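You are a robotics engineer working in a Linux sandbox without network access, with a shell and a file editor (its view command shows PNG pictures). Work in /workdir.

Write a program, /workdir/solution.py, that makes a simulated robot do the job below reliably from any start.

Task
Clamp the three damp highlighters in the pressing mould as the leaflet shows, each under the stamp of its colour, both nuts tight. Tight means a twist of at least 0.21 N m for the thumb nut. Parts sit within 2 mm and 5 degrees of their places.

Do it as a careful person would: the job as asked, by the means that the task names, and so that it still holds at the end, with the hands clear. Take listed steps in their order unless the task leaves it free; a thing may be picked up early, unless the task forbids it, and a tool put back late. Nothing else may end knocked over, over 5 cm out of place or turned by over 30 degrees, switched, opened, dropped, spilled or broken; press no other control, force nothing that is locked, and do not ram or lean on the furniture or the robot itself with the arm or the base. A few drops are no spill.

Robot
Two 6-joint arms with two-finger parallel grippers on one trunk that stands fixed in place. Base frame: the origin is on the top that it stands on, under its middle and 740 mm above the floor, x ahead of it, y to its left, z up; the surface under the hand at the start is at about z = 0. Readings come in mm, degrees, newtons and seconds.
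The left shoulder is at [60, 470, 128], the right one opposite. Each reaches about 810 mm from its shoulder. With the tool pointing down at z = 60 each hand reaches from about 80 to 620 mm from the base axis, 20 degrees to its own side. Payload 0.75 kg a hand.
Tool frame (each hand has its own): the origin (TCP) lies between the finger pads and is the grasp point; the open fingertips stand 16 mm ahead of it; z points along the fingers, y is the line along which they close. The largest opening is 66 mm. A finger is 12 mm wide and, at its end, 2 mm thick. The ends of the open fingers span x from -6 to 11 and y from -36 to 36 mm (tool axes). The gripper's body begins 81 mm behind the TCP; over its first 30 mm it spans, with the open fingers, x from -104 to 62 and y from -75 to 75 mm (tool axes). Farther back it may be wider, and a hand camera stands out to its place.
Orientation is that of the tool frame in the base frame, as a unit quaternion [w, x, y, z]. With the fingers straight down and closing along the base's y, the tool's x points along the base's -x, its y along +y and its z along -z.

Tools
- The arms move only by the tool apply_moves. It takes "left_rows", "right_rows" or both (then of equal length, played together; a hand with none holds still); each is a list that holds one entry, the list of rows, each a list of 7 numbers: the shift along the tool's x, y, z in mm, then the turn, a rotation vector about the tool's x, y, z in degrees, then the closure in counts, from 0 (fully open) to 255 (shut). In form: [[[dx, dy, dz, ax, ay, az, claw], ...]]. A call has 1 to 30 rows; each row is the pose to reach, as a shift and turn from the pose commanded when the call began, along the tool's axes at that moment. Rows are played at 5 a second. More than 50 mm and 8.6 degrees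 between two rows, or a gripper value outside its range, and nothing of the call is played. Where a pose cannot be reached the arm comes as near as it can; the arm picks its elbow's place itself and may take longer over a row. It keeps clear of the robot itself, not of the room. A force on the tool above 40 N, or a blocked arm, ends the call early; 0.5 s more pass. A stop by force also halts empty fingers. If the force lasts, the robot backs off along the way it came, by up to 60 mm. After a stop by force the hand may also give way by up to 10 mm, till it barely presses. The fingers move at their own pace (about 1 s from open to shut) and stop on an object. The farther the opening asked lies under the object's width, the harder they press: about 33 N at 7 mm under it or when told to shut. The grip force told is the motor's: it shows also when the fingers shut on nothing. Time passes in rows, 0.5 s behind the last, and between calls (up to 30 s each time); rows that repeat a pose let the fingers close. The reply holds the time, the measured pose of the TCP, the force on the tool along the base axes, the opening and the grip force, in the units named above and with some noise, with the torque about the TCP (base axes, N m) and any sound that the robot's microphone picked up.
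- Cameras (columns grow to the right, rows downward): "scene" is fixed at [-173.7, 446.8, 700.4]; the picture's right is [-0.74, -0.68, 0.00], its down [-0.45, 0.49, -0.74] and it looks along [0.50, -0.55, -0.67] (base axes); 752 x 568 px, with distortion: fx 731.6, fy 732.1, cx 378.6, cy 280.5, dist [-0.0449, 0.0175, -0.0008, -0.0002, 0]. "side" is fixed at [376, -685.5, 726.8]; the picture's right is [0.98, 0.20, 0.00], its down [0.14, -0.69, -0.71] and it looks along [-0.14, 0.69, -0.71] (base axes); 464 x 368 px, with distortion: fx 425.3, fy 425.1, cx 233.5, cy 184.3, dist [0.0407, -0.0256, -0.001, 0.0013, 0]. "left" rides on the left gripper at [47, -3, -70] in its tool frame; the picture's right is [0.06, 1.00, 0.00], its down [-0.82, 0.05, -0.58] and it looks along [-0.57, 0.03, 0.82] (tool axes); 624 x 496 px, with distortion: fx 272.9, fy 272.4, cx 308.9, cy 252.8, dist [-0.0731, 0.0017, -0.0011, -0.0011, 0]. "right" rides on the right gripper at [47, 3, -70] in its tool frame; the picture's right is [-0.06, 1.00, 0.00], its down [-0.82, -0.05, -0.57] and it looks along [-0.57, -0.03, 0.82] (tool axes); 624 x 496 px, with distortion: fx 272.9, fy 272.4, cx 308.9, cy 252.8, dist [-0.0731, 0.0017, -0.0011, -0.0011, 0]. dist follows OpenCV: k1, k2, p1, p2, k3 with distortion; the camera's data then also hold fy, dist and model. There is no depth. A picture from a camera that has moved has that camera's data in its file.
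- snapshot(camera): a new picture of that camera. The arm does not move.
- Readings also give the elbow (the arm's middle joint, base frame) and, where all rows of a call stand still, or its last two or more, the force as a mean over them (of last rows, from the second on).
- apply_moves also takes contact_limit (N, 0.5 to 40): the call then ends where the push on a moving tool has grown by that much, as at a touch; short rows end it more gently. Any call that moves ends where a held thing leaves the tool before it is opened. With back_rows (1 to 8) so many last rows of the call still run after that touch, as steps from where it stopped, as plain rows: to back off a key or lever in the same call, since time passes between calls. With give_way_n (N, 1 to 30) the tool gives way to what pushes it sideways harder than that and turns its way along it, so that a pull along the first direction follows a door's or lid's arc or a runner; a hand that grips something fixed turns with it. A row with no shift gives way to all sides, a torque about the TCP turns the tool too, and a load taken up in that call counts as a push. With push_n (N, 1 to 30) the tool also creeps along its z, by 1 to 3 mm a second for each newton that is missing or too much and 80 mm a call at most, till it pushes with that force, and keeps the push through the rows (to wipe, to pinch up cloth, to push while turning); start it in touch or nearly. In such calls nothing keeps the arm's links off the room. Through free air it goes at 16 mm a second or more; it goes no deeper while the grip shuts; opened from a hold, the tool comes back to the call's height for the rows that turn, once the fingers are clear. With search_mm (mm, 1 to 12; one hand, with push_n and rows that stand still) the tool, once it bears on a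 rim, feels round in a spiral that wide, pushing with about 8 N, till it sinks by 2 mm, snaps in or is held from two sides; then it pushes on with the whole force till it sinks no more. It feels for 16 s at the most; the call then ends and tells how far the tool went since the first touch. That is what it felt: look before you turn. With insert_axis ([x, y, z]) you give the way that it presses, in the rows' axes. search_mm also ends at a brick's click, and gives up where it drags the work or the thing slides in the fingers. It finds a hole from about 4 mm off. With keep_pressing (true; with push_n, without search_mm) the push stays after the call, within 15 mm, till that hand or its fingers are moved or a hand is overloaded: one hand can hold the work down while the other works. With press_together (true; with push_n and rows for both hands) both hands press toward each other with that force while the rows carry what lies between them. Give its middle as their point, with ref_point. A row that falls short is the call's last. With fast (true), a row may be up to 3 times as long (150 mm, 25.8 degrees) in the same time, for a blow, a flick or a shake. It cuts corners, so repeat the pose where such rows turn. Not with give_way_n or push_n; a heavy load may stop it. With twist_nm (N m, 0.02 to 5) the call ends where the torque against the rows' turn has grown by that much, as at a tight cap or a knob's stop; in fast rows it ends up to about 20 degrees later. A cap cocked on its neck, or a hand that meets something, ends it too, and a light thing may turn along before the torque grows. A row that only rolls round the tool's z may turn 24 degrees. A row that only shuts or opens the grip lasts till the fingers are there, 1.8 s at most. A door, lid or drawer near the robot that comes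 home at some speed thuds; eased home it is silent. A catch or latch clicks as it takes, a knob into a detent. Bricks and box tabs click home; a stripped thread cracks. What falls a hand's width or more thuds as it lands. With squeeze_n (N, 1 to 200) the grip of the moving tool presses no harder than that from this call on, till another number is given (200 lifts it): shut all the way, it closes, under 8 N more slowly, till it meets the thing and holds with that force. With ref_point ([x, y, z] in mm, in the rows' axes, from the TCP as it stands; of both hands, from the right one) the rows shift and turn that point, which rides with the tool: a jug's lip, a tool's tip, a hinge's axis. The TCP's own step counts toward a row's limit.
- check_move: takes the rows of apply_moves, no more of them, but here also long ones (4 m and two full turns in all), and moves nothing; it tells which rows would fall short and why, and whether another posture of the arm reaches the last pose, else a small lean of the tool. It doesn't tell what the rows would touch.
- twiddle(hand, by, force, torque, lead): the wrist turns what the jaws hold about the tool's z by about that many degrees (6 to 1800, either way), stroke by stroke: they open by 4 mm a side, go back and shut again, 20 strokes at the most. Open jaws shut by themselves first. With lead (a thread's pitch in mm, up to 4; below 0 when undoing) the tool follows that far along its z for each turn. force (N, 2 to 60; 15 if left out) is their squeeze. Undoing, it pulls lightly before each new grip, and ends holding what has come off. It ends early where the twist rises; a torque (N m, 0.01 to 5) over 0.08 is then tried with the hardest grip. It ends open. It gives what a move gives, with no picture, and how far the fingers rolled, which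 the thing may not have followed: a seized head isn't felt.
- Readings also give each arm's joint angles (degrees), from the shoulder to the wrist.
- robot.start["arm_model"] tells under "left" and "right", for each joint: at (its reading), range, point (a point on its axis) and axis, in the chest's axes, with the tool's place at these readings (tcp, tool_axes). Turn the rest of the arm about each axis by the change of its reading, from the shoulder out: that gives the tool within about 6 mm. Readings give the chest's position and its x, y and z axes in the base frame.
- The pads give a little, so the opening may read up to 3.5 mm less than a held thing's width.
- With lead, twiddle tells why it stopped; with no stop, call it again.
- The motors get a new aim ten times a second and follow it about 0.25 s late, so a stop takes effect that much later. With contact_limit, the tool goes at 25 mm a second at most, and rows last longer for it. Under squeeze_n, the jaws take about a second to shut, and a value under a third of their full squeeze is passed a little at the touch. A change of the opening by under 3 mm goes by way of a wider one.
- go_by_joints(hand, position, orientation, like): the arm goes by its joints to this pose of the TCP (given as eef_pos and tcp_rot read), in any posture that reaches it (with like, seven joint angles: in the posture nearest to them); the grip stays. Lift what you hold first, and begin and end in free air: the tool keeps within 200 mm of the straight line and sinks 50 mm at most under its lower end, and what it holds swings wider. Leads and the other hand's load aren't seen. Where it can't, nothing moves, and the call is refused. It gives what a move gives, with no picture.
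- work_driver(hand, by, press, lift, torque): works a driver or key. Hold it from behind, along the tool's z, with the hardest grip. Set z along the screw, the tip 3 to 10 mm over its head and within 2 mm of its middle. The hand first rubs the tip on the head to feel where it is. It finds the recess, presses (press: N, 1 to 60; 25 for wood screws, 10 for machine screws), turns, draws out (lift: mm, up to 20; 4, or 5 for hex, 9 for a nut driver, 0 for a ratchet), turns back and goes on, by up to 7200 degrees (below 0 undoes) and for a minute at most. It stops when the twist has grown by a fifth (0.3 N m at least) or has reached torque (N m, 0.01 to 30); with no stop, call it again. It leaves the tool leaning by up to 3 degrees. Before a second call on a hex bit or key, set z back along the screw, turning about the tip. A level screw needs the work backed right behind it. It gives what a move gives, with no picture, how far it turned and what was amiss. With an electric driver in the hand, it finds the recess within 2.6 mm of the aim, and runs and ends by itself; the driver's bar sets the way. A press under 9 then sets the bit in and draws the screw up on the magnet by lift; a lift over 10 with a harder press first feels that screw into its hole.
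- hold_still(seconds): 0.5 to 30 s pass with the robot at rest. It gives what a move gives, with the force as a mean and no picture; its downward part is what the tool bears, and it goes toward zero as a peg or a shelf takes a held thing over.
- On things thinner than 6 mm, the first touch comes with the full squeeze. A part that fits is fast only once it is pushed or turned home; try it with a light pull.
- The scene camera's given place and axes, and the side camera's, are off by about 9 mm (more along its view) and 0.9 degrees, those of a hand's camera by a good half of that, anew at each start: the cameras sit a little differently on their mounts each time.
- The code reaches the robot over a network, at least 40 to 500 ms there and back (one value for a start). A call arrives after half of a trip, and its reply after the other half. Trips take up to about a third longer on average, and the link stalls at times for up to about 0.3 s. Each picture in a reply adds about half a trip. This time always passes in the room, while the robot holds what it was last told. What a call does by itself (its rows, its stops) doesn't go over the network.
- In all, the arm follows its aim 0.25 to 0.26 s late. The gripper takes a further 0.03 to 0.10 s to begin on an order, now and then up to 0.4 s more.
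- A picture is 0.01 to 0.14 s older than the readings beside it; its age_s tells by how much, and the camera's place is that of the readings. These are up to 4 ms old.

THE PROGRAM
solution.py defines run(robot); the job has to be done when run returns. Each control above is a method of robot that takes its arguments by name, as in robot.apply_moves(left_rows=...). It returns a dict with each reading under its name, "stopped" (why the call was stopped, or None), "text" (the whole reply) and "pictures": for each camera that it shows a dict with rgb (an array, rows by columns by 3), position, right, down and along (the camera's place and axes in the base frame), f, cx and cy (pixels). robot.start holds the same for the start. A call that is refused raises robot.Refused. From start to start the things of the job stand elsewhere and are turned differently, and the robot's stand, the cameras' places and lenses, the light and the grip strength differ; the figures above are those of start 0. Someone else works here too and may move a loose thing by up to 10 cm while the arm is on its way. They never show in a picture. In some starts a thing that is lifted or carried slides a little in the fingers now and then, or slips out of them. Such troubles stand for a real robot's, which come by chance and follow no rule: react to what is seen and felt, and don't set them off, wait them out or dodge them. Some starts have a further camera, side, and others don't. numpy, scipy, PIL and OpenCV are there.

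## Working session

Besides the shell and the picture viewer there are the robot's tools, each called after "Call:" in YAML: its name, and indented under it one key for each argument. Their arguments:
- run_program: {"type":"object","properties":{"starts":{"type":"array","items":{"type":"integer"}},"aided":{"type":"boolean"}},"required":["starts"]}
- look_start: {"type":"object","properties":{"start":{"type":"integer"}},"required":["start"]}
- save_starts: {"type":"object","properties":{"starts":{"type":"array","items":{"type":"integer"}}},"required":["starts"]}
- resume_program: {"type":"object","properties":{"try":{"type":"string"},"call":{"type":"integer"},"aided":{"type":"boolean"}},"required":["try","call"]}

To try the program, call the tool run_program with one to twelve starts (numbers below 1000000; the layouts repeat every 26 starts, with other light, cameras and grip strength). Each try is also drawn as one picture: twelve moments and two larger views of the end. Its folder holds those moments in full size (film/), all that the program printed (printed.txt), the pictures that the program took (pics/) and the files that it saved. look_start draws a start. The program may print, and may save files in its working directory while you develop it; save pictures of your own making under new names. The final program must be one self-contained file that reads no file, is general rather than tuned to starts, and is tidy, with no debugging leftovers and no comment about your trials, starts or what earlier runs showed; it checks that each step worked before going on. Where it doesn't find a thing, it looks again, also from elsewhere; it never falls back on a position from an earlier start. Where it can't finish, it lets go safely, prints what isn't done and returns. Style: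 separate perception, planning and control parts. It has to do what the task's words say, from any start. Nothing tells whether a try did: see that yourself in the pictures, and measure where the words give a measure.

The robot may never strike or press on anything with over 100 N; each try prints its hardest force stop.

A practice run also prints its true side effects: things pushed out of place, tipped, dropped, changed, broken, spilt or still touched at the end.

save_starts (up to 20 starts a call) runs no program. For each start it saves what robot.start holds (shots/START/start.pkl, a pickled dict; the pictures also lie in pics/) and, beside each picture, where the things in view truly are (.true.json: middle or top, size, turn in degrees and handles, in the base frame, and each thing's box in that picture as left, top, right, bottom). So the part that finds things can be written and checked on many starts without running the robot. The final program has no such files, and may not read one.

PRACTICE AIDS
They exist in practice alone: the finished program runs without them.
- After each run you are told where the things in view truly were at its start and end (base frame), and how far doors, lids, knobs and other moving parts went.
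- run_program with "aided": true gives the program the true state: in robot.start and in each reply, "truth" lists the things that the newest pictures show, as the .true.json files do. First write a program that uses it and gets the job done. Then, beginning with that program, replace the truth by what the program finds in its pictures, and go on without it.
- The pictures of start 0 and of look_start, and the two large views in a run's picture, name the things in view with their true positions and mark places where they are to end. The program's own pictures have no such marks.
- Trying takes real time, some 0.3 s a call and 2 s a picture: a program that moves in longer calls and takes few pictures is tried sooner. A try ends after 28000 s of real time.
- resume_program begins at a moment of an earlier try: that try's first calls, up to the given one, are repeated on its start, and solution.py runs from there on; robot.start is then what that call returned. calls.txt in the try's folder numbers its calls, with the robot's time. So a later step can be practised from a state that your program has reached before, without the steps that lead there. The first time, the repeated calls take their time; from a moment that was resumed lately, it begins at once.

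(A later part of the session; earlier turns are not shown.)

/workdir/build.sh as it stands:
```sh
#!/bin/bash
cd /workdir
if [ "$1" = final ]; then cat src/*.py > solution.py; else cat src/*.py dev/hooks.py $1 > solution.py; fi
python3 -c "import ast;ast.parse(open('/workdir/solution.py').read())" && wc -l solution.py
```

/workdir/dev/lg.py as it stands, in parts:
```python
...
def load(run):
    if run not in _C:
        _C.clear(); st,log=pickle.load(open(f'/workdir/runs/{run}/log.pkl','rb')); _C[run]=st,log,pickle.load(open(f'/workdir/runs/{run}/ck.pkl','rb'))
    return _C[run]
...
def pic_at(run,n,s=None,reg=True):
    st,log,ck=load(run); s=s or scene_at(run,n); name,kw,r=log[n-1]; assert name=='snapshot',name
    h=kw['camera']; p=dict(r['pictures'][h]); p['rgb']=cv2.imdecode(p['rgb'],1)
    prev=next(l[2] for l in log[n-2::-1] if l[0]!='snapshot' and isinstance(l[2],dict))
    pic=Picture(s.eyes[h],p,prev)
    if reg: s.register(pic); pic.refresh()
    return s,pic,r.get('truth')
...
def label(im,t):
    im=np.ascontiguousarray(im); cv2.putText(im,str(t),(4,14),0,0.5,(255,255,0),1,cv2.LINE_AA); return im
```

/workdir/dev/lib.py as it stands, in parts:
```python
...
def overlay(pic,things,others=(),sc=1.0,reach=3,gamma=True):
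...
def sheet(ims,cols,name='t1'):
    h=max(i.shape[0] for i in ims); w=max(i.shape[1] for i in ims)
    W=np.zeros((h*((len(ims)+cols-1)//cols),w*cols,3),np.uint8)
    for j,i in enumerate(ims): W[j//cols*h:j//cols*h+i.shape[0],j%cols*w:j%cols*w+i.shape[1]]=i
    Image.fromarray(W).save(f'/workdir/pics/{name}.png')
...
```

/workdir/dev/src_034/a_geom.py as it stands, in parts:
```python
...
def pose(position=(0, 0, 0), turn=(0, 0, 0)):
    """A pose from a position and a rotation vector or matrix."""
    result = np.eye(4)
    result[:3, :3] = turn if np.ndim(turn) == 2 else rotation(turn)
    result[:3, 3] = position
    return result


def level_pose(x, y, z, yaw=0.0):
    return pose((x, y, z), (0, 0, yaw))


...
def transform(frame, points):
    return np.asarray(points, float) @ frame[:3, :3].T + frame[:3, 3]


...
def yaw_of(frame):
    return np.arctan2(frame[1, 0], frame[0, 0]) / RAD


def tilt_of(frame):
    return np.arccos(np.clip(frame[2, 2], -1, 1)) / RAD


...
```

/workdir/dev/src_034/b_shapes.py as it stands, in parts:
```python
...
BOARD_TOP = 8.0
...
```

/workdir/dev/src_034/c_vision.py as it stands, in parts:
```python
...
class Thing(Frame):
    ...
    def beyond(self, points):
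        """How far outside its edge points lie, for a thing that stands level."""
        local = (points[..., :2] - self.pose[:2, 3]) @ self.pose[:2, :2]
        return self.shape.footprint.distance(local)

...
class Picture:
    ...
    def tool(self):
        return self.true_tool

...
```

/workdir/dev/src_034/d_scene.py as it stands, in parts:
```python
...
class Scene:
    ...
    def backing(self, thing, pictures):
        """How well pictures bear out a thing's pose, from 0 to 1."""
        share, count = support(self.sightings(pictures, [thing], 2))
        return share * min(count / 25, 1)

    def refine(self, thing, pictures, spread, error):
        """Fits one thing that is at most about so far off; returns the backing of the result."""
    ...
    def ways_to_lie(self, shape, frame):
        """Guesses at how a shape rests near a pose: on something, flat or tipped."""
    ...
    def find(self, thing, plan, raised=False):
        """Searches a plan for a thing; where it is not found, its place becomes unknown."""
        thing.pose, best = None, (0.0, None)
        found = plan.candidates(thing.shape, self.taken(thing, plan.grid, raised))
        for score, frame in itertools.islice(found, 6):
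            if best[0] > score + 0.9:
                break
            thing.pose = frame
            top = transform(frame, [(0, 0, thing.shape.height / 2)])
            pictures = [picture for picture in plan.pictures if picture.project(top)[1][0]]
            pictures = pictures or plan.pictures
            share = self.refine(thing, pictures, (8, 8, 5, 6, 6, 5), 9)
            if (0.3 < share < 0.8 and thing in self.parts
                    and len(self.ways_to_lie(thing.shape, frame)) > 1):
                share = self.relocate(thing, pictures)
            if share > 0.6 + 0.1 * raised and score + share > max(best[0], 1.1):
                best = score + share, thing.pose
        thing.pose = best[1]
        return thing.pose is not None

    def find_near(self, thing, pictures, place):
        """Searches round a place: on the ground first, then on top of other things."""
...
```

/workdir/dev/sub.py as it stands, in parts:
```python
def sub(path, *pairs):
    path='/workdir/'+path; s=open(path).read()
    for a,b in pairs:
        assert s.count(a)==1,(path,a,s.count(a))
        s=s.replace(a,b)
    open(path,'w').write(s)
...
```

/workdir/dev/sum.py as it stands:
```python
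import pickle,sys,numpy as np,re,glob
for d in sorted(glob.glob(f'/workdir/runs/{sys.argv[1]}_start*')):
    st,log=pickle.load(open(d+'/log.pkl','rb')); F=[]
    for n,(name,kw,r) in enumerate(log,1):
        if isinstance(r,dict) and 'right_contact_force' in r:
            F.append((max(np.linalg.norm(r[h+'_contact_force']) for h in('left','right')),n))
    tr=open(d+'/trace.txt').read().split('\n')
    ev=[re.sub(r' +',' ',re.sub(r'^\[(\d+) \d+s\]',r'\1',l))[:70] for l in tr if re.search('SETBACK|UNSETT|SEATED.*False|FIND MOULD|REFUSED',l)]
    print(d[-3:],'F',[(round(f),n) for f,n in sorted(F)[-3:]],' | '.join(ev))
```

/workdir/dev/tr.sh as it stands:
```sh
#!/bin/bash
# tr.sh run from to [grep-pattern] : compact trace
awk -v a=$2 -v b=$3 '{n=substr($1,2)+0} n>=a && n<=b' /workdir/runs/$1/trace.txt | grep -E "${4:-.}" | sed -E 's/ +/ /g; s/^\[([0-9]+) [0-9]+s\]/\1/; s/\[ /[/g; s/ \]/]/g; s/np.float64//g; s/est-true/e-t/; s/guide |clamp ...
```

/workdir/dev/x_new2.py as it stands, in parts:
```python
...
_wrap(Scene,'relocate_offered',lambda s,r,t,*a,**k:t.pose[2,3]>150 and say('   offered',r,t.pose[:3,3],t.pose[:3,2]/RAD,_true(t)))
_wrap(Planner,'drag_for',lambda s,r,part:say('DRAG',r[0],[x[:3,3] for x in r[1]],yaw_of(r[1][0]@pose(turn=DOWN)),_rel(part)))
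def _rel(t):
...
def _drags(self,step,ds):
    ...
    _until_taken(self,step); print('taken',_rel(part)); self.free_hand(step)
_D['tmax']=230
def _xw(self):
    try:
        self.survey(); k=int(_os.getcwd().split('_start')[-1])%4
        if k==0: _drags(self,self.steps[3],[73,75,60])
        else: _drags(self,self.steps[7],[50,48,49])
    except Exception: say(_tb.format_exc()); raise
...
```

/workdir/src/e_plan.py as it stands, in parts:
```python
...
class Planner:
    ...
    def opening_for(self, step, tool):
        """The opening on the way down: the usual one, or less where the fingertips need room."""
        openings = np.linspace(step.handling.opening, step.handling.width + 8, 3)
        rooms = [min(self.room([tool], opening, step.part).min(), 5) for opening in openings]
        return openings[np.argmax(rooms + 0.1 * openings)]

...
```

```bash
cd /workdir; sed -i "s/say('DRAG',r\[0\],\[x\[:3,3\] for x in r\[1\]\],yaw_of(r\[1\]\[0\]/say('DRAG',r[0],r[1],[x[:3,3] for x in r[2]],yaw_of(r[2][0]/" dev/x_new2.py dev/x_new.py; grep -n DRAG dev/x_new2.py; dev/tr.sh 035_start210 28 85; dev/tr.sh 035_start217 28 85 | head
```

```text
6:_wrap(Planner,'drag_for',lambda s,r,part:say('DRAG',r[0],r[1],[x[:3,3] for x in r[2]],yaw_of(r[2][0]@pose(turn=DOWN)),_rel(part)))
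28 nudge right True err [-0.2 -0.9 -2.] [-0.8 0.2 -0.1] F [0.8, -1.1, -3.3]
29 grip right (35,) 34.50 F [1.3, 0.9, -2.6]
30 move right 4 [293.5 -53.7 82.] err [-0.4 -0.1 0.2 -0.1 0.1 0.2] F [-0.8, -0.4, -3.1]
31 === PUT 50 [([-2.0, -54.0, -26.0], -90.0, 40, [345.0, -60.0, 46.0])]
31 === STEP 7 bar cpu 8.08
32 move right 10 [283.3 -71.1 165.] err [0.4 0.5 0.6 0.3 -0.1 0.2] F [3.8, 6.3, 0.8]
33 reloc bar 1.00 [292.4 -56.7 16.9] yaw 89.4 tilt [-37.2 0.7] | e-t [-1.8 0.3 0.7] ttilt 40 tz [8.0, 32.0]
33 find bar (False,) [292.4 -56.7 16.9] yaw 89.4 tilt [-37.2 0.7] | e-t [-1.8 0.3 0.7] ttilt 40 tz [8.0, 32.0]
33 choose bar right lean 0 spot None
34 grip right (44,) 43.50 F [1.1, 2.2, 0.1]
35 move right 15 [279.8 -53.5 107.] err [-0.3 1.3 1. 0.3 0.3 -0.2] F [0.7, 1.2, 1.9]
36 reloc bar 1.00 [292.1 -58.2 18.5] yaw 89.1 tilt [-40. 1.2] | e-t [-2.4 -1.1 2.1] ttilt 40 tz [8.0, 32.0]
37 move right 4 [278.5 -54.8 56.7] err [-1.5 0.2 0.2 0.1 0.2 -0.2] F [-0.9, 0.2, 0.7]
38 reloc bar 1.00 [292.8 -56.7 16.3] yaw 89.4 tilt [-37.7 0.4] | e-t [-1.5 0.4 0.1] ttilt 40 tz [8.0, 32.0]
39 move right 4 [271.5 -53.5 43.2] err [-0.1 1. -0. 0.2 0.2 0.1] F [-0.3, 0.8, 1.5]
40 move right 4 [278.6 -53.5 35.] err [-2.1 0.1 1.5 -0.1 0.2 0.2] F [-4.3, -2.2, 7.7]
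41 nudge right True err [-1.6 1. 3.3] [0. -0.8 0.2] F [-3.7, -3.1, 5.8]
42 nudge right True err [-1.1 1.2 3.6] [-0.1 -1.7 0.1] F [-4.6, -3.7, 7.5]
43 nudge right True err [-1.2 1.1 3.5] [-0.1 -1.7 -0.1] F [-5.4, -4.3, 8.4]
44 nudge right True err [-1.3 1.3 3.5] [-0.3 -2.2 0.1] F [-5.9, -4.7, 8.9]
45 nudge right True err [-1.4 1.3 3.7] [-0.5 -2.8 -0.1] F [-3.8, -2.8, 6.7]
46 nudge right True err [-1.7 1.5 3.8] [-0.8 -3.7 0.1] F [-4.4, -5.7, 9.5]
47 nudge right True err [-1.9 1.4 4.] [-1.1 -4.1 0.2] F [-5.6, -4.2, 9.4]
48 nudge right True err [0.4 1.8 4.4] [-1.2 -5.2 0.4] F [-1.1, -3.1, 7.7]
49 nudge right True err [0.8 1.8 4.4] [-1.3 -5.2 0.5] F [-2.0, -0.2, 8.2]
50 nudge right True err [0.9 1.5 4.5] [-1.4 -5.3 0.2] F [-1.2, -2.2, 7.5]
50 UNSETTLED [1.8 4.5] 0.90 0.90
50 SETBACK the bar was missed
51 grip right (44,) 42.70 F [-2.0, -2.0, 7.9]
52 move right 11 [279.8 -51.8 130.] err [1. -1. -2.6 -0.4 0.5 -0.3] F [0.2, -0.8, -2.8]
53 move right 16 [271.4 -70.5 165.] err [1.6 -0.5 -1. -0.1 -0.2 -0.2] F [2.5, 6.2, 1.2]
54 reloc bar 1.00 [293.1 -56.5 16.8] yaw 89.5 tilt [-38. 0.6] | e-t [-1.2 0.6 0.6] ttilt 42 tz [8.0, 33.0]
54 find bar (False,) [293.1 -56.5 16.8] yaw 89.5 tilt [-38. 0.6] | e-t [-1.2 0.6 0.6] ttilt 42 tz [8.0, 33.0]
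54 choose bar right lean 0 spot None
55 grip right (44,) 43.60 F [2.5, 4.7, 1.3]
56 move right 15 [280.2 -53.3 106.7] err [-0.6 -2.2 -4.1 -0.3 0.2 -0.] F [0.5, 0.3, 2.2]
57 reloc bar 1.00 [292.7 -57.7 18.6] yaw 89.3 tilt [-39.9 0.9] | e-t [-1.8 -0.6 2.2] ttilt 42 tz [8.0, 33.0]
58 move right 3 [279.1 -54.3 56.8] err [0.3 -2.4 -2.6 -0.3 0.1 -0.2] F [0.6, 0.7, 0.9]
59 reloc bar 1.00 [293.3 -56.5 16.4] yaw 89.6 tilt [-38.8 0.2] | e-t [-1.1 0.5 0.1] ttilt 42 tz [8.0, 33.0]
60 move right 4 [271.4 -53.4 42.7] err [1.4 -0.2 -1.8 -0.3 0.2 -0.2] F [1.1, 1.6, 1.5]
61 move right 3 [278.8 -53.4 34.8] err [-2.3 0.5 1.9 -0.1 0.4 0.1] F [-5.9, -2.3, 10.1]
62 nudge right True err [-2.9 1. 3.7] [-0.3 -0.9 0.1] F [-5.3, -4.5, 9.8]
63 nudge right True err [-2.6 1.3 3.8] [-0.7 -1.7 0.3] F [-8.2, -5.7, 11.2]
64 nudge right True err [-1.6 2.1 4.2] [-0.6 -2.8 0.4] F [-6.9, -4.2, 10.8]
65 nudge right True err [0.7 2.7 4.3] [-0.5 -3.7 0.4] F [-2.1, -0.2, 7.7]
66 nudge right True err [0.9 2.6 4.2] [-0.5 -3.7 0.4] F [-0.1, 1.1, 8.5]
67 nudge right True err [1.1 1.8 4.4] [-0.9 -3.8 0.3] F [-2.4, -2.6, 8.7]
68 nudge right True err [1.2 1.9 4.3] [-0.7 -3.8 0.3] F [-2.0, -3.7, 10.6]
69 nudge right True err [1.3 2. 4.3] [-1. -3.8 0.5] F [-1.9, -1.0, 10.4]
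70 nudge right True err [1.3 1.4 4.2] [-1.1 -3.6 0.3] F [-0.5, -2.7, 9.7]
71 nudge right True err [1.4 1.4 4.2] [-1.1 -3.5 0.3] F [-2.5, -2.0, 10.2]
71 UNSETTLED [2. 4.2] 0.90 0.90
71 SETBACK the bar was missed
72 grip right (44,) 42.50 F [-1.3, -2.1, 10.5]
73 move right 11 [280.7 -51.8 130.] err [0.3 -1.6 -4.3 -0.2 0.5 -0.4] F [0.7, -0.3, -2.6]
74 move right 16 [271.6 -71.1 165.] err [1.8 -0.6 -1.9 -0.2 -0.1 -0.3] F [2.1, 4.9, 0.4]
75 find bar (False,) None 
75 reloc bar 1.00 [293. -56.7 16.9] yaw 89.5 tilt [-37.9 0.4] | e-t [-1.3 0.3 0.7] ttilt 41 tz [8.0, 33.0]
75 find bar (True,) [293. -56.7 16.9] yaw 89.5 tilt [-37.9 0.4] | e-t [-1.3 0.3 0.7] ttilt 41 tz [8.0, 33.0]
75 choose bar right lean 0 spot None
76 grip right (44,) 43.50 F [1.1, 4.6, 0.7]
77 move right 15 [280.2 -53.6 106.8] err [-0. -0.6 -5.3 -0.4 0.4 -0.4] F [-0.4, 1.4, 1.7]
78 reloc bar 1.00 [292.9 -57.8 18.1] yaw 89.3 tilt [-40.3 0.6] | e-t [-1.6 -0.7 1.6] ttilt 41 tz [8.0, 33.0]
79 move right 4 [279.2 -54.6 56.2] err [1.5 -2.1 -5.1 -0.4 0.2 -0.3] F [-0.1, 1.5, 2.4]
80 reloc bar 1.00 [293.3 -56.6 16.6] yaw 89.5 tilt [-39. 0.4] | e-t [-1.1 0.5 0.3] ttilt 41 tz [8.0, 33.0]
81 move right 4 [271.3 -53.4 42.8] err [1.2 -3. -4.5 -0.7 0.2 -0.3] F [0.1, -0.2, 0.8]
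82 nudge right True err [-0.2 -0.8 -1.] [0.4 0.9 -0.3] F [-0.6, 1.5, -2.6]
83 move right 3 [278.7 -53.4 34.9] err [-2.2 1.3 1.7 0.1 0.1 0.2] F [-4.6, -5.7, 8.6]
84 nudge right True err [-3.7 1.6 3.4] [-0.4 -0.9 0.2] F [-6.2, -4.0, 10.2]
85 nudge right True err [-2.9 1.9 3.9] [-0.7 -2.2 0.3] F [-5.8, -4.3, 9.8]
28 move right 10 [244.6 -15.3 54.7] err [-1.1 0.6 0.3 -0.1 0. 0.1] F [0.9, 1.6, 0.6]
29 nudge right True err [-0.3 0.2 0.9] [-0.6 0. 0.1] F [0.2, -2.0, 0.4]
30 grip right (35,) 34.70 F [0.5, 0.3, 1.6]
31 move right 4 [245.1 -14.5 80.1] err [0.9 -0.4 0.1 -0.2 -0.1 -0.3] F [0.3, -0.5, -2.7]
32 === PUT 50 [([9.0, -52.0, -25.0], -90.0, 46, [295.0, -10.0, 46.0])]
32 === STEP 7 bar cpu 8.26
33 move right 9 [238.8 -33.5 165.] err [0.6 0. 0.6 0. -0.1 -0.1] F [3.1, 6.1, 1.8]
34 find bar (False,) None 
34 find bar (True,) [242.1 -19.9 15.9] yaw 90.2 tilt [4.5 0.4] | e-t [-0.5 -0.8 -0.1] ttilt 46 tz [8.0, 34.0]
34 Traceback (most recent call last):
```

```bash
cd /workdir; cat > /tmp/t5.py <<'EOF'
exec(open('/workdir/dev/lg.py').read())
ims=[]
for run in ['035_start217','035_start209','035_start213','035_start201','035_start205']:
    st,log,ck=load(run); m=max(n for n,l in enumerate(log,1) if l[0]=='snapshot')
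    s,pic,tr=pic_at(run,m); t=s.bar; L=[x for x in tr if t.name in x['name'] and 'centre' in x][0]
    ok=s.find_near(t,[pic],pic.tool()); 
    print(run,m,ok,L['centre'],L.get('tilt'),t.pose[:3,3],round(tilt_of(t.pose)),round(s.backing(t,[pic]),2),'away',s.mould.beyond(transform(t.pose,(0,0,10))))
    ims.append(label(overlay(pic,[t],sc=1.0),run))
    p0=t.pose
    for g,sp in s.ways_to_lie(t.shape,p0):
        t.pose=g; sh=s.refine(t,[pic],sp,5); print('   ',round(tilt_of(g)),'->',round(tilt_of(t.pose)),t.pose[:3,3],round(sh,2))
    for sg in (1,-1):
        t.pose=level_pose(*p0[:2,3],BOARD_TOP+13,yaw_of(p0))@pose(turn=(90*sg,0,0))@pose((0,0,-5)); sh=s.refine(t,[pic],(5,5,1,2,2,4),9); print('    edge',round(tilt_of(t.pose)),t.pose[:3,3],round(sh,2))
sheet(ims,3)
EOF
python3 /tmp/t5.py; grep -n "def bar_shape" -A14 src/b_shapes.py
```

```text
035_start217 34 True [243.0, -19.0, 21.0] 46 [242.11 -19.91  18.06] 6 0.82 away 10.968371600071329
    0 -> 0 [243.72 -19.77  13.49] 0.84
    53 -> 46 [247.68 -19.55  19.38] 1.0
    edge 90 [237.22 -20.32  21.  ] 0.08
    edge 93 [241.56 -18.33  20.96] 0.96
035_start209 38 True [281.0, -12.0, 21.0] 90 [282.28 -17.49   7.23] 0 0.82 away 19.645558394557817
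    0 -> 0 [282.54 -17.42   8.  ] 0.82
    edge 90 [274.74 -12.56  20.98] 0.55
    edge 95 [286.08 -19.96  21.19] 0.72
035_start213 35 True [233.0, -14.0, 21.0] 90 [238.49 -16.94   6.73] 3 0.84 away 18.157199804943097
    0 -> 0 [238.93 -15.69   7.99] 0.83
    edge 90 [231.04 -12.58  20.98] 0.81
    edge 95 [242.69 -17.48  21.15] 0.79
035_start201 33 True [283.0, -53.0, 21.0] 90 [279.2  -73.54   7.96] 1 0.83 away 25.712333147998947
    0 -> 0 [279.11 -73.67   8.  ] 0.83
    edge 90 [270.73 -72.71  20.98] 0.83
    edge 90 [290.68 -72.75  21.02] 0.83
035_start205 42 True [293.0, -12.0, 26.0] 16 [295.45 -12.44  21.1 ] 5 1.0 away 10.965775477660557
    0 -> 1 [294.74 -12.6   20.92] 0.97
    53 -> 51 [298.2  -12.07  21.05] 0.82
    edge 90 [289.66 -12.77  21.12] 0.09
    edge 89 [307.46 -14.17  21.06] 0.05
252:def bar_shape():
253-    area = Area(99, 13)
254-    edges = block_edges(area, 0, 10, BLUE, 4.0)
255-    edges += [rim(disc(4.5, x), 10, BLUE, "far", hole=True) for x in STUDS]
256-    patches = [Patch(area, 10, BLUE), Patch(area, 5, BLUE, -0.7, (6, 14))]
257-    patches += [Patch(disc(8, x), 5, BLUE, -0.3, (-1e3, 0)) for x in (-112, 112)]
258-    return Shape(area, 10, edges, patches, [(area, 0, 10)], range(0, 180, 5))
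259-
260-
261-def nut_shape():
262-    area, hole = disc(14.35), disc(4.27)
263-    edges = [rim(area, 16.6, BLACK, "far", 2.0), rim(hole, 17, HOLE, spacing=0.8),
264-             rim(disc(14.1), 5.2, Material(None, BLACK.contrast), "near", 3.0)]
265-    return Shape(area, 17, edges,
266-                 [Patch(area, 17, BLACK, 0.4), Patch(area, 8, BLACK, 0.3),
```

View /workdir/pics/t1.png

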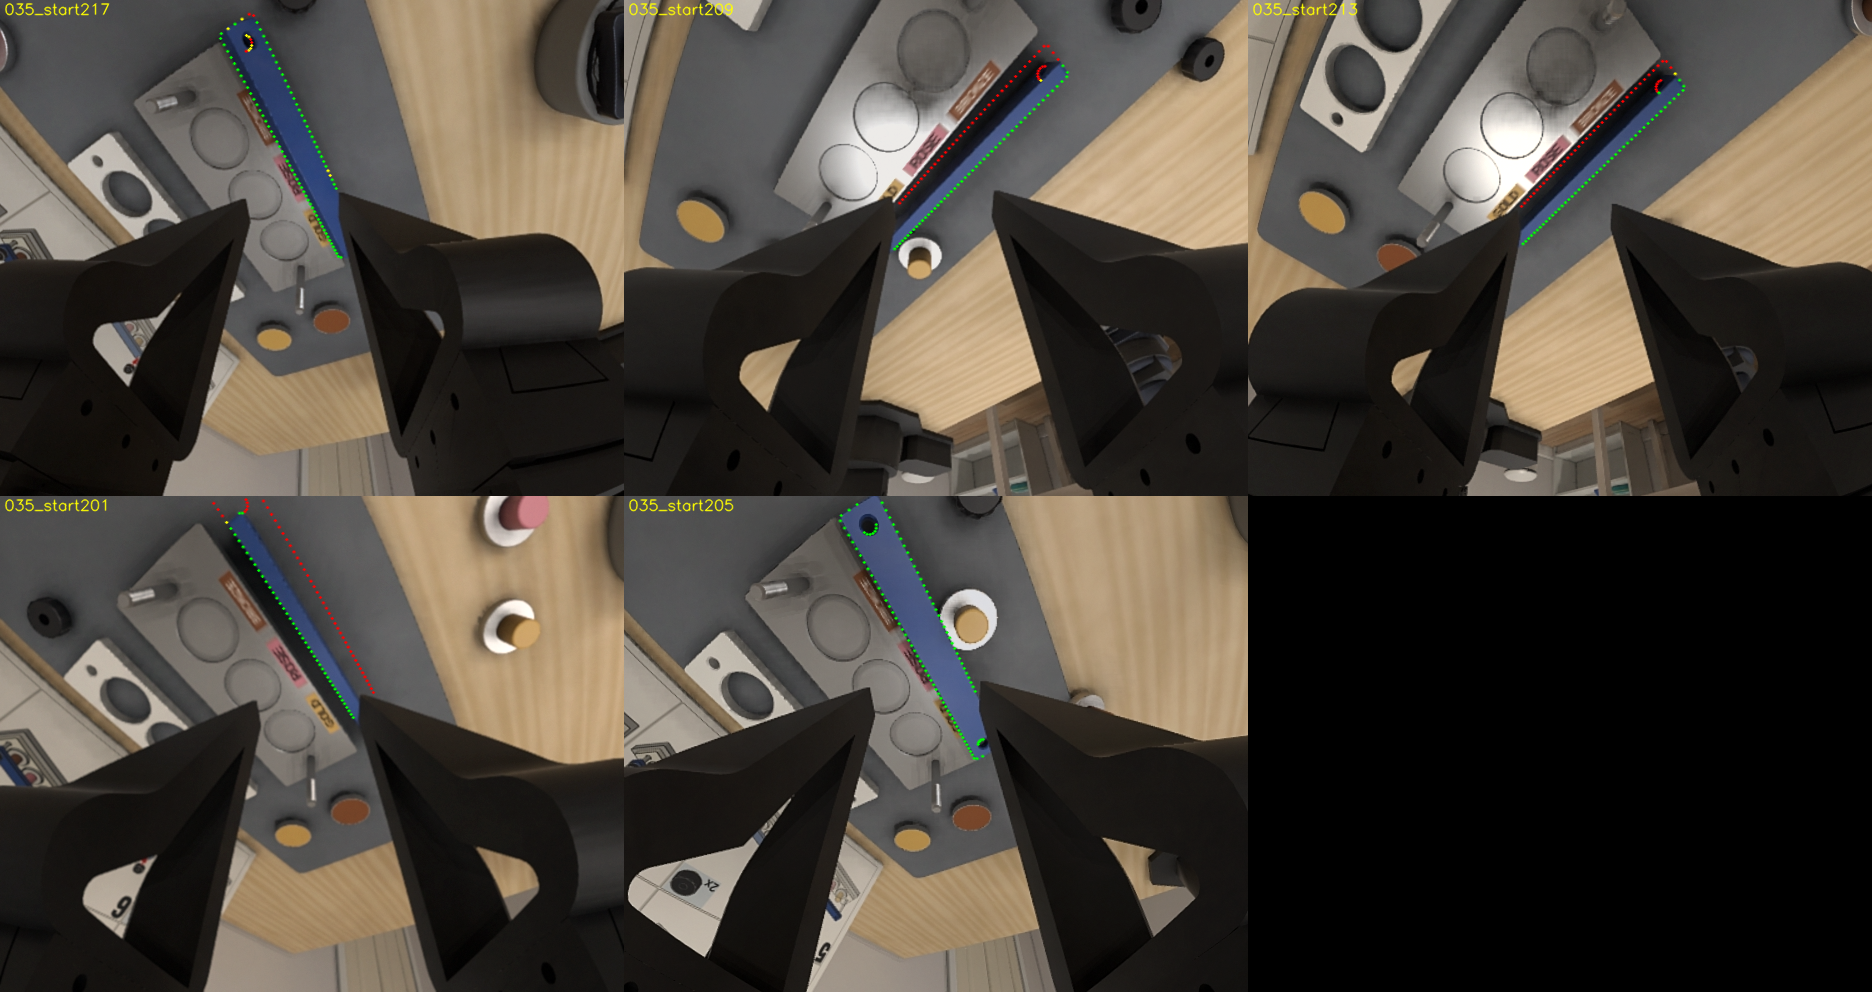

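```bash
cd /workdir; cat > /tmp/e2.py <<'EOF'
exec(open('/workdir/dev/sub.py').read())
sub('src/d_scene.py',("if (0.3 < share < 0.8 and thing","if (0.3 < share < 0.85 and thing"))
sub('src/e_plan.py',
('''        openings = np.linspace(step.handling.opening, step.handling.width + 8, 3)
''','''        if abs(tool[2, 1]) > 0.5:   # of a tipped hand, one fingertip comes close to the ground
            return step.handling.width + 7
        openings = np.linspace(step.handling.opening, step.handling.width + 8, 3)
'''))
s=open('/workdir/dev/x_new2.py').read()
s=s.replace("else: _drags(self,self.steps[7],[50,48,49])","elif k==3: _drags(self,self.steps[1],[47,45,44])\n        else: _drags(self,self.steps[7],[52,51,52])").replace("_D['tmax']=230","_D['tmax']=200")
open('/workdir/dev/x_new2.py','w').write(s)
EOF
python3 /tmp/e2.py; ./build.sh dev/x_new2.py; tail -12 dev/x_new2.py
```

```text
2446 solution.py
    part.upright=up; say('=== FLIPPED',_p(part.pose),_rel(part)); print('flipped',_rel(part)); part.pose=None
    _until_taken(self,step); print('taken',_rel(part)); self.free_hand(step)
_D['tmax']=200
def _xw(self):
    try:
        self.survey(); k=int(_os.getcwd().split('_start')[-1])%4
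        if k==0: _drags(self,self.steps[3],[73,75,60])
        elif k==3: _drags(self,self.steps[1],[47,45,44])
        else: _drags(self,self.steps[7],[52,51,52])
    except Exception: say(_tb.format_exc()); raise
Job.work=_xw
Job.finish=lambda s:None
```

Call:
run_program:
  starts: [220,212,209,217,213,201,210,211]
  aided: true

```text
start 220: the program ran to its end; ended at 201 s after 110 calls; force stops 0; side effects: mould guide is still touched; picture: runs/036_start220/film.png
truly, at the start (base frame, mm): damp gold pan middle [380.0, 168.0, 19.0], turned 90.0 degrees; gold stamp middle [150.0, -204.0, 21.0], turned -169.0 degrees; damp rose pan middle [220.0, 168.0, 19.0], turned 90.0 degrees; rose stamp middle [391.0, -150.0, 24.0], turned 3.0 degrees; damp bronze pan middle [300.0, 168.0, 19.0], turned 90.0 degrees; bronze stamp middle [171.0, -278.0, 24.0], turned -51.0 degrees; guide plate middle [400.0, -10.0, 14.0], turned -90.0 degrees; clamp bar middle [195.0, -10.0, 13.0], turned -90.0 degrees; thumb nut middle [382.0, -260.0, 17.0], turned -10.0 degrees; thumb nut middle [302.0, -269.0, 17.0], turned -155.0 degrees; mould base middle [295.0, -10.0, 46.0], turned -90.0 degrees; grey work board middle [300.0, -10.0, 8.0], turned -90.0 degrees; mould leaflet middle [560.0, -24.0, 133.0], turned -88.0 degrees; white wash cloth middle [255.0, -442.0, 19.0]
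truly, at the end (base frame, mm): damp gold pan middle [380.0, 168.0, 19.0], turned 90.0 degrees; gold stamp middle [150.0, -204.0, 21.0], turned -169.0 degrees; damp rose pan middle [220.0, 168.0, 19.0], turned 90.0 degrees; rose stamp middle [391.0, -150.0, 24.0], turned 3.0 degrees; damp bronze pan middle [300.0, 168.0, 19.0], turned 90.0 degrees; bronze stamp middle [171.0, -278.0, 24.0], turned -51.0 degrees; guide plate middle [382.0, -14.0, 14.0], turned -89.0 degrees; clamp bar middle [195.0, -10.0, 13.0], turned -90.0 degrees; thumb nut middle [382.0, -260.0, 17.0], turned -10.0 degrees; thumb nut middle [302.0, -269.0, 17.0], turned -155.0 degrees; grey work board middle [300.0, -10.0, 8.0], turned -90.0 degrees; mould base middle [295.0, -10.0, 46.0], turned -90.0 degrees; mould leaflet middle [560.0, -24.0, 133.0], turned -88.0 degrees; white wash cloth middle [255.0, -442.0, 19.0]; white tray middle [75.0, -662.0, 18.0], turned -90.0 degrees
put guide plate [([1.0, 72.0, -32.0], -91.0, 0, [295.0, -10.0, 46.0])]
the guide plate lay against the mould
put guide plate [([-2.0, 75.0, -32.0], -88.0, 0, [295.0, -10.0, 46.0])]
the guide plate lay against the mould
put guide plate [([2.0, 61.0, -22.0], -92.0, 19, [295.0, -10.0, 46.0])]
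Stopped: DEV GUARD

start 212: the program ran to its end; ended at 204 s after 117 calls; force stops 0; side effects: none; picture: runs/036_start212/film.png
truly, at the start (base frame, mm): damp gold pan middle [380.0, 168.0, 19.0], turned 90.0 degrees; gold stamp middle [424.0, -155.0, 24.0], turned 62.0 degrees; damp rose pan middle [220.0, 168.0, 19.0], turned 90.0 degrees; rose stamp middle [281.0, -331.0, 16.0], turned 6.0 degrees; damp bronze pan middle [300.0, 168.0, 19.0], turned 90.0 degrees; bronze stamp middle [140.0, -155.0, 20.0], turned -120.0 degrees; guide plate middle [413.0, 6.0, 14.0], turned 92.0 degrees; clamp bar middle [117.0, -4.0, 5.0], turned -89.0 degrees; thumb nut middle [367.0, -386.0, 9.0], turned 5.0 degrees; thumb nut middle [210.0, -281.0, 17.0], turned 156.0 degrees; mould base middle [295.0, -10.0, 46.0], turned -90.0 degrees; grey work board middle [300.0, -10.0, 8.0], turned -90.0 degrees; mould leaflet middle [565.0, -10.0, 133.0], turned -90.0 degrees; white wash cloth middle [255.0, -442.0, 19.0]
truly, at the end (base frame, mm): damp gold pan middle [380.0, 168.0, 19.0], turned 90.0 degrees; gold stamp middle [424.0, -155.0, 24.0], turned 62.0 degrees; damp rose pan middle [220.0, 168.0, 19.0], turned 90.0 degrees; rose stamp middle [281.0, -331.0, 16.0], turned 6.0 degrees; damp bronze pan middle [300.0, 168.0, 19.0], turned 90.0 degrees; bronze stamp middle [140.0, -155.0, 20.0], turned -120.0 degrees; guide plate middle [381.0, -18.0, 14.0], turned 90.0 degrees; clamp bar middle [117.0, -4.0, 5.0], turned -89.0 degrees; thumb nut middle [367.0, -386.0, 9.0], turned 5.0 degrees; thumb nut middle [210.0, -281.0, 17.0], turned 156.0 degrees; mould base middle [295.0, -10.0, 46.0], turned -90.0 degrees; grey work board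 middle [300.0, -10.0, 8.0], turned -90.0 degrees; mould leaflet middle [565.0, -10.0, 133.0], turned -90.0 degrees
put guide plate [([5.0, 73.0, -32.0], 90.0, 0, [295.0, -10.0, 46.0])]
the guide plate lay against the mould
put guide plate [([5.0, 75.0, -32.0], 90.0, 0, [295.0, -10.0, 46.0])]
the guide plate lay against the mould
put guide plate [([5.0, 61.0, -23.0], 91.0, 20, [295.0, -10.0, 46.0])]
the guide plate lay against the mould
Stopped: DEV GUARD

start 209: the program ran to its end; ended at 147 s after 91 calls; force stops 0; side effects: none; picture: runs/036_start209/film.png
truly, at the start (base frame, mm): damp gold pan middle [430.0, 168.0, 19.0], turned 90.0 degrees; gold stamp middle [250.0, 71.0, 24.0], turned 71.0 degrees; damp rose pan middle [270.0, 168.0, 19.0], turned 90.0 degrees; rose stamp middle [337.0, -330.0, 16.0], turned -73.0 degrees; damp bronze pan middle [350.0, 168.0, 19.0], turned 90.0 degrees; bronze stamp middle [477.0, -304.0, 21.0], turned -150.0 degrees; guide plate middle [472.0, -97.0, 14.0], turned 88.0 degrees; clamp bar middle [139.0, 60.0, 5.0], turned 82.0 degrees; thumb nut middle [200.0, -195.0, 10.0], turned -120.0 degrees; thumb nut middle [267.0, -169.0, 17.0], turned 70.0 degrees; mould base middle [345.0, -10.0, 46.0], turned -90.0 degrees; grey work board middle [350.0, -10.0, 8.0], turned -90.0 degrees; mould leaflet middle [615.0, -10.0, 133.0], turned -90.0 degrees; white wash cloth middle [305.0, -442.0, 19.0]
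truly, at the end (base frame, mm): damp gold pan middle [430.0, 168.0, 19.0], turned 90.0 degrees; gold stamp middle [250.0, 71.0, 24.0], turned 71.0 degrees; damp rose pan middle [270.0, 168.0, 19.0], turned 90.0 degrees; rose stamp middle [337.0, -330.0, 16.0], turned -73.0 degrees; damp bronze pan middle [350.0, 168.0, 19.0], turned 90.0 degrees; bronze stamp middle [477.0, -304.0, 21.0], turned -150.0 degrees; guide plate middle [472.0, -97.0, 14.0], turned 88.0 degrees; clamp bar middle [409.0, -131.0, 13.0], turned 90.0 degrees; thumb nut middle [200.0, -195.0, 10.0], turned -120.0 degrees; thumb nut middle [267.0, -169.0, 17.0], turned 70.0 degrees; mould base middle [345.0, -10.0, 46.0], turned -90.0 degrees; grey work board middle [350.0, -10.0, 8.0], turned -90.0 degrees; mould leaflet middle [615.0, -10.0, 133.0], turned -90.0 degrees; white wash cloth middle [305.0, -442.0, 19.0]
put clamp bar [([10.0, -55.0, -26.0], 90.0, 38, [345.0, -10.0, 46.0])]
put clamp bar [([-7.0, -55.0, -26.0], 90.0, 39, [345.0, -10.0, 46.0])]
put clamp bar [([1.0, -54.0, -26.0], 90.0, 40, [345.0, -10.0, 46.0])]
taken

start 217: the program ran to its end; ended at 201 s after 127 calls; force stops 0; side effects: none; picture: runs/036_start217/film.png
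truly, at the start (base frame, mm): damp gold pan middle [380.0, 168.0, 19.0], turned 90.0 degrees; gold stamp middle [415.0, -283.0, 24.0], turned -60.0 degrees; damp rose pan middle [220.0, 168.0, 19.0], turned 90.0 degrees; rose stamp middle [417.0, -212.0, 24.0], turned 11.0 degrees; damp bronze pan middle [300.0, 168.0, 19.0], turned 90.0 degrees; bronze stamp middle [108.0, -143.0, 16.0], turned -114.0 degrees; guide plate middle [400.0, -10.0, 14.0], turned -90.0 degrees; clamp bar middle [132.0, 21.0, 10.0], turned -108.0 degrees; thumb nut middle [218.0, -186.0, 17.0], turned -16.0 degrees; thumb nut middle [199.0, -119.0, 17.0], turned -15.0 degrees; mould base middle [295.0, -10.0, 46.0], turned -90.0 degrees; grey work board middle [300.0, -10.0, 8.0], turned -90.0 degrees; mould leaflet middle [565.0, 0.0, 133.0], turned -89.0 degrees; white wash cloth middle [255.0, -442.0, 19.0]
truly, at the end (base frame, mm): damp gold pan middle [380.0, 168.0, 19.0], turned 90.0 degrees; gold stamp middle [415.0, -283.0, 24.0], turned -60.0 degrees; damp rose pan middle [220.0, 168.0, 19.0], turned 90.0 degrees; rose stamp middle [417.0, -212.0, 24.0], turned 11.0 degrees; damp bronze pan middle [300.0, 168.0, 19.0], turned 90.0 degrees; bronze stamp middle [108.0, -143.0, 16.0], turned -114.0 degrees; guide plate middle [400.0, -10.0, 14.0], turned -90.0 degrees; clamp bar middle [240.0, -18.0, 20.0], turned -90.0 degrees; thumb nut middle [218.0, -186.0, 17.0], turned -16.0 degrees; thumb nut middle [196.0, -124.0, 17.0], turned 1.0 degrees; mould base middle [295.0, -10.0, 46.0], turned -90.0 degrees; grey work board middle [300.0, -10.0, 8.0], turned -90.0 degrees; mould leaflet middle [565.0, 0.0, 133.0], turned -89.0 degrees; white wash cloth middle [255.0, -442.0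, 19.0]
put clamp bar [([7.0, -54.0, -26.0], -90.0, 42, [295.0, -10.0, 46.0])]
put clamp bar [([1.0, -64.0, -25.0], -91.0, 90, [295.0, -10.0, 46.0])]
the clamp bar is not where it was
the clamp bar lay against the mould
the clamp bar lay against the mould
put clamp bar [([8.0, -55.0, -26.0], -90.0, 142, [295.0, -10.0, 46.0])]
the clamp bar was missed
Stopped: DEV GUARD

start 213: the program ran to its end; ended at 182 s after 112 calls; force stops 0; side effects: none; picture: runs/036_start213/film.png
truly, at the start (base frame, mm): damp gold pan middle [380.0, 168.0, 19.0], turned 90.0 degrees; gold stamp middle [488.0, -312.0, 16.0], turned 120.0 degrees; damp rose pan middle [220.0, 168.0, 19.0], turned 90.0 degrees; rose stamp middle [376.0, -158.0, 24.0], turned 10.0 degrees; damp bronze pan middle [300.0, 168.0, 19.0], turned 90.0 degrees; bronze stamp middle [176.0, -261.0, 24.0], turned 164.0 degrees; guide plate middle [400.0, -10.0, 14.0], turned -90.0 degrees; clamp bar middle [195.0, -10.0, 13.0], turned -90.0 degrees; thumb nut middle [374.0, -275.0, 17.0], turned 84.0 degrees; thumb nut middle [118.0, -34.0, 9.0], turned -127.0 degrees; mould base middle [295.0, -10.0, 46.0], turned -90.0 degrees; grey work board middle [300.0, -10.0, 8.0], turned -90.0 degrees; mould leaflet middle [561.0, -36.0, 133.0], turned -89.0 degrees
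truly, at the end (base frame, mm): damp gold pan middle [380.0, 168.0, 19.0], turned 90.0 degrees; gold stamp middle [488.0, -312.0, 16.0], turned 120.0 degrees; damp rose pan middle [220.0, 168.0, 19.0], turned 90.0 degrees; rose stamp middle [376.0, -158.0, 24.0], turned 10.0 degrees; damp bronze pan middle [300.0, 168.0, 19.0], turned 90.0 degrees; bronze stamp middle [176.0, -261.0, 24.0], turned 164.0 degrees; guide plate middle [400.0, -10.0, 14.0], turned -90.0 degrees; clamp bar middle [191.0, 29.0, 13.0], turned -90.0 degrees; thumb nut middle [374.0, -275.0, 17.0], turned 84.0 degrees; thumb nut middle [118.0, -34.0, 9.0], turned -127.0 degrees; mould base middle [295.0, -10.0, 46.0], turned -90.0 degrees; grey work board middle [300.0, -10.0, 8.0], turned -90.0 degrees; mould leaflet middle [561.0, -36.0, 133.0], turned -89.0 degrees
put clamp bar [([-7.0, -56.0, -26.0], -90.0, 35, [295.0, -10.0, 46.0])]
put clamp bar [([-1.0, -54.0, -26.0], -90.0, 41, [295.0, -10.0, 46.0])]
put clamp bar [([-6.0, -54.0, -26.0], -90.0, 40, [295.0, -10.0, 46.0])]
the clamp bar lay against the mould
taken

start 201: the program ran to its end; ended at 142 s after 91 calls; force stops 0; side effects: none; picture: runs/036_start201/film.png
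truly, at the start (base frame, mm): damp gold pan middle [430.0, 118.0, 19.0], turned 90.0 degrees; gold stamp middle [147.0, 14.0, 16.0], turned 36.0 degrees; damp rose pan middle [270.0, 118.0, 19.0], turned 90.0 degrees; rose stamp middle [125.0, -62.0, 16.0], turned -20.0 degrees; damp bronze pan middle [350.0, 118.0, 19.0], turned 90.0 degrees; bronze stamp middle [115.0, -182.0, 16.0], turned 64.0 degrees; guide plate middle [450.0, -60.0, 14.0], turned -90.0 degrees; clamp bar middle [256.0, -80.0, 13.0], turned 82.0 degrees; thumb nut middle [287.0, -358.0, 9.0], turned 16.0 degrees; thumb nut middle [441.0, -193.0, 17.0], turned -82.0 degrees; mould base middle [345.0, -60.0, 46.0], turned -90.0 degrees; grey work board middle [350.0, -60.0, 8.0], turned -90.0 degrees; mould leaflet middle [608.0, -68.0, 133.0], turned -90.0 degrees; white wash cloth middle [305.0, -492.0, 19.0]
truly, at the end (base frame, mm): damp gold pan middle [430.0, 118.0, 19.0], turned 90.0 degrees; gold stamp middle [147.0, 14.0, 16.0], turned 36.0 degrees; damp rose pan middle [270.0, 118.0, 19.0], turned 90.0 degrees; rose stamp middle [125.0, -62.0, 16.0], turned -20.0 degrees; damp bronze pan middle [350.0, 118.0, 19.0], turned 90.0 degrees; bronze stamp middle [115.0, -182.0, 16.0], turned 64.0 degrees; guide plate middle [450.0, -60.0, 14.0], turned -90.0 degrees; clamp bar middle [240.0, -21.0, 13.0], turned 90.0 degrees; thumb nut middle [287.0, -358.0, 9.0], turned 16.0 degrees; thumb nut middle [441.0, -193.0, 17.0], turned -82.0 degrees; mould base middle [345.0, -60.0, 46.0], turned -90.0 degrees; grey work board middle [350.0, -60.0, 8.0], turned -90.0 degrees; mould leaflet middle [608.0, -68.0, 133.0], turned -90.0 degrees
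put clamp bar [([-2.0, -53.0, -25.0], 90.0, 44, [345.0, -60.0, 46.0])]
put clamp bar [([9.0, -52.0, -25.0], 90.0, 47, [345.0, -60.0, 46.0])]
put clamp bar [([6.0, -53.0, -25.0], 90.0, 43, [345.0, -60.0, 46.0])]
taken

start 210: the program ran to its end; ended at 153 s after 103 calls; force stops 0; side effects: none; picture: runs/036_start210/film.png
truly, at the start (base frame, mm): damp gold pan middle [430.0, 118.0, 19.0], turned 90.0 degrees; gold stamp middle [166.0, -29.0, 16.0], turned 177.0 degrees; damp rose pan middle [270.0, 118.0, 19.0], turned 90.0 degrees; rose stamp middle [359.0, -356.0, 20.0], turned 135.0 degrees; damp bronze pan middle [350.0, 118.0, 19.0], turned 90.0 degrees; bronze stamp middle [325.0, -250.0, 24.0], turned -48.0 degrees; guide plate middle [450.0, -60.0, 14.0], turned -90.0 degrees; clamp bar middle [245.0, -60.0, 13.0], turned -90.0 degrees; thumb nut middle [156.0, -107.0, 9.0], turned 9.0 degrees; thumb nut middle [148.0, -287.0, 9.0], turned -85.0 degrees; mould base middle [345.0, -60.0, 46.0], turned -90.0 degrees; grey work board middle [350.0, -60.0, 8.0], turned -90.0 degrees; mould leaflet middle [605.0, -47.0, 133.0], turned -89.0 degrees; white wash cloth middle [305.0, -492.0, 19.0]
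truly, at the end (base frame, mm): damp gold pan middle [430.0, 118.0, 19.0], turned 90.0 degrees; gold stamp middle [166.0, -29.0, 16.0], turned 177.0 degrees; damp rose pan middle [270.0, 118.0, 19.0], turned 90.0 degrees; rose stamp middle [359.0, -356.0, 20.0], turned 135.0 degrees; damp bronze pan middle [350.0, 118.0, 19.0], turned 90.0 degrees; bronze stamp middle [325.0, -250.0, 24.0], turned -48.0 degrees; guide plate middle [450.0, -60.0, 14.0], turned -90.0 degrees; clamp bar middle [240.0, -22.0, 13.0], turned -90.0 degrees; thumb nut middle [156.0, -107.0, 9.0], turned 9.0 degrees; thumb nut middle [148.0, -287.0, 9.0], turned -85.0 degrees; mould base middle [345.0, -60.0, 46.0], turned -90.0 degrees; grey work board middle [350.0, -60.0, 8.0], turned -90.0 degrees; mould leaflet middle [605.0, -47.0, 133.0], turned -89.0 degrees
put clamp bar [([-7.0, -54.0, -26.0], -90.0, 42, [345.0, -60.0, 46.0])]
put clamp bar [([3.0, -64.0, -25.0], -91.0, 90, [345.0, -60.0, 46.0])]
the clamp bar lay against the mould
put clamp bar [([3.0, -55.0, -26.0], -90.0, 141, [345.0, -60.0, 46.0])]
taken

start 211: the program ran to its end; ended at 160 s after 99 calls; force stops 0; side effects: none; picture: runs/036_start211/film.png
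truly, at the start (base frame, mm): damp gold pan middle [380.0, 168.0, 19.0], turned 90.0 degrees; gold stamp middle [212.0, 16.0, 24.0], turned 154.0 degrees; damp rose pan middle [220.0, 168.0, 19.0], turned 90.0 degrees; rose stamp middle [310.0, -194.0, 24.0], turned 64.0 degrees; damp bronze pan middle [300.0, 168.0, 19.0], turned 90.0 degrees; bronze stamp middle [116.0, 57.0, 16.0], turned 53.0 degrees; guide plate middle [400.0, -10.0, 14.0], turned -90.0 degrees; clamp bar middle [138.0, -140.0, 12.0], turned -179.0 degrees; thumb nut middle [202.0, -231.0, 17.0], turned 91.0 degrees; thumb nut middle [273.0, -278.0, 17.0], turned 107.0 degrees; mould base middle [295.0, -10.0, 46.0], turned -90.0 degrees; grey work board middle [300.0, -10.0, 8.0], turned -90.0 degrees; mould leaflet middle [565.0, -10.0, 133.0], turned -90.0 degrees; white wash cloth middle [255.0, -442.0, 19.0]
truly, at the end (base frame, mm): damp gold pan middle [380.0, 168.0, 19.0], turned 90.0 degrees; gold stamp middle [212.0, 16.0, 24.0], turned 154.0 degrees; damp rose pan middle [390.0, -171.0, 12.0], turned 134.0 degrees; rose stamp middle [310.0, -194.0, 24.0], turned 64.0 degrees; damp bronze pan middle [300.0, 168.0, 19.0], turned 90.0 degrees; bronze stamp middle [116.0, 57.0, 16.0], turned 53.0 degrees; guide plate middle [400.0, -10.0, 14.0], turned -90.0 degrees; clamp bar middle [138.0, -140.0, 12.0], turned -179.0 degrees; thumb nut middle [202.0, -231.0, 17.0], turned 91.0 degrees; thumb nut middle [273.0, -278.0, 17.0], turned 107.0 degrees; mould base middle [295.0, -10.0, 46.0], turned -90.0 degrees; grey work board middle [300.0, -10.0, 8.0], turned -90.0 degrees; mould leaflet middle [565.0, -10.0, 133.0], turned -90.0 degrees; white wash cloth middle [255.0, -442.0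, 19.0]
put rose pan [([2.0, -50.0, -23.0], 85.0, 35, [295.0, -10.0, 46.0])]
put rose pan [([-3.0, -48.0, -22.0], -72.0, 39, [295.0, -10.0, 46.0])]
put rose pan [([-1.0, -49.0, -22.0], -115.0, 36, [295.0, -10.0, 46.0])]
taken
```

```bash
cd /workdir; ./build.sh final; awk 'length>100{print FILENAME": "FNR": "length}' solution.py; python3 -m pyflakes solution.py 2>&1 | head; python3 - <<'EOF'
import ast,re,collections
src=open('/workdir/solution.py').read(); t=ast.parse(src)
words=collections.Counter(re.findall(r'[A-Za-z_]\w*',src))
names=set()
for n in ast.walk(t):
    if isinstance(n,(ast.FunctionDef,ast.ClassDef)): names.add(n.name)
    if isinstance(n,ast.Name) and isinstance(n.ctx,ast.Store): names.add(n.id)
    if isinstance(n,ast.Attribute) and isinstance(n.ctx,ast.Store): names.add(n.attr)
    if isinstance(n,ast.alias): names.add(n.asname or n.name)
print([n for n in names if words[n]<2])
EOF
grep -n -i "truth\|pickle\|open(\|start [0-9]\|trial\|debug" solution.py; sed -n 1,22p solution.py; cp solution.py dev/final_037.py; cp -r src dev/src_037; python3 dev/sum.py 036
```

```text
2286 solution.py
python3.13: No module named pyflakes
[]
"""Clamps three highlighter pans in the pressing mould.

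Order of work, as on the leaflet: pans, guide plate, stamps, clamp bar, thumb nuts.
Lengths are in millimetres and angles in degrees; a pose is a 4 x 4 matrix.
"""
import itertools
from dataclasses import dataclass

import cv2
import numpy as np
from scipy import ndimage
from scipy.linalg import block_diag

# --------------------------------------------------------------------------------------
# Geometry
# --------------------------------------------------------------------------------------

RAD = np.pi / 180
UP = np.array([0.0, 0.0, 1.0])


def unit(v):
201 F [(7, 23), (7, 70), (7, 1)] 
209 F [(8, 88), (8, 71), (8, 54)] 
210 F [(7, 85), (8, 83), (8, 33)] 62 SETBACK the clamp bar lay against the mould
211 F [(7, 58), (8, 52), (9, 82)] 
212 F [(9, 97), (10, 34), (10, 28)] 41 SETBACK the guide plate lay against the mould | 73 SETBACK the guide plate lay against the mould | 110 SETBACK the guide plate lay against the mould
213 F [(7, 51), (7, 33), (8, 89)] 86 SETBACK the clamp bar lay against the mould
217 F [(15, 114), (15, 121), (16, 120)] 60 SETBACK the clamp bar is not where it was | 73 SETBACK the clamp bar lay against the mould | 84 SETBACK the clamp bar lay against the mould | 124 UNSETTLED [1.2 5.3] 0.90 0.90 | 124 SETBACK the clamp bar was missed
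220 F [(10, 96), (10, 60), (11, 109)] 43 SETBACK the guide plate lay against the mould | 75 SETBACK the guide plate lay against the mould
```

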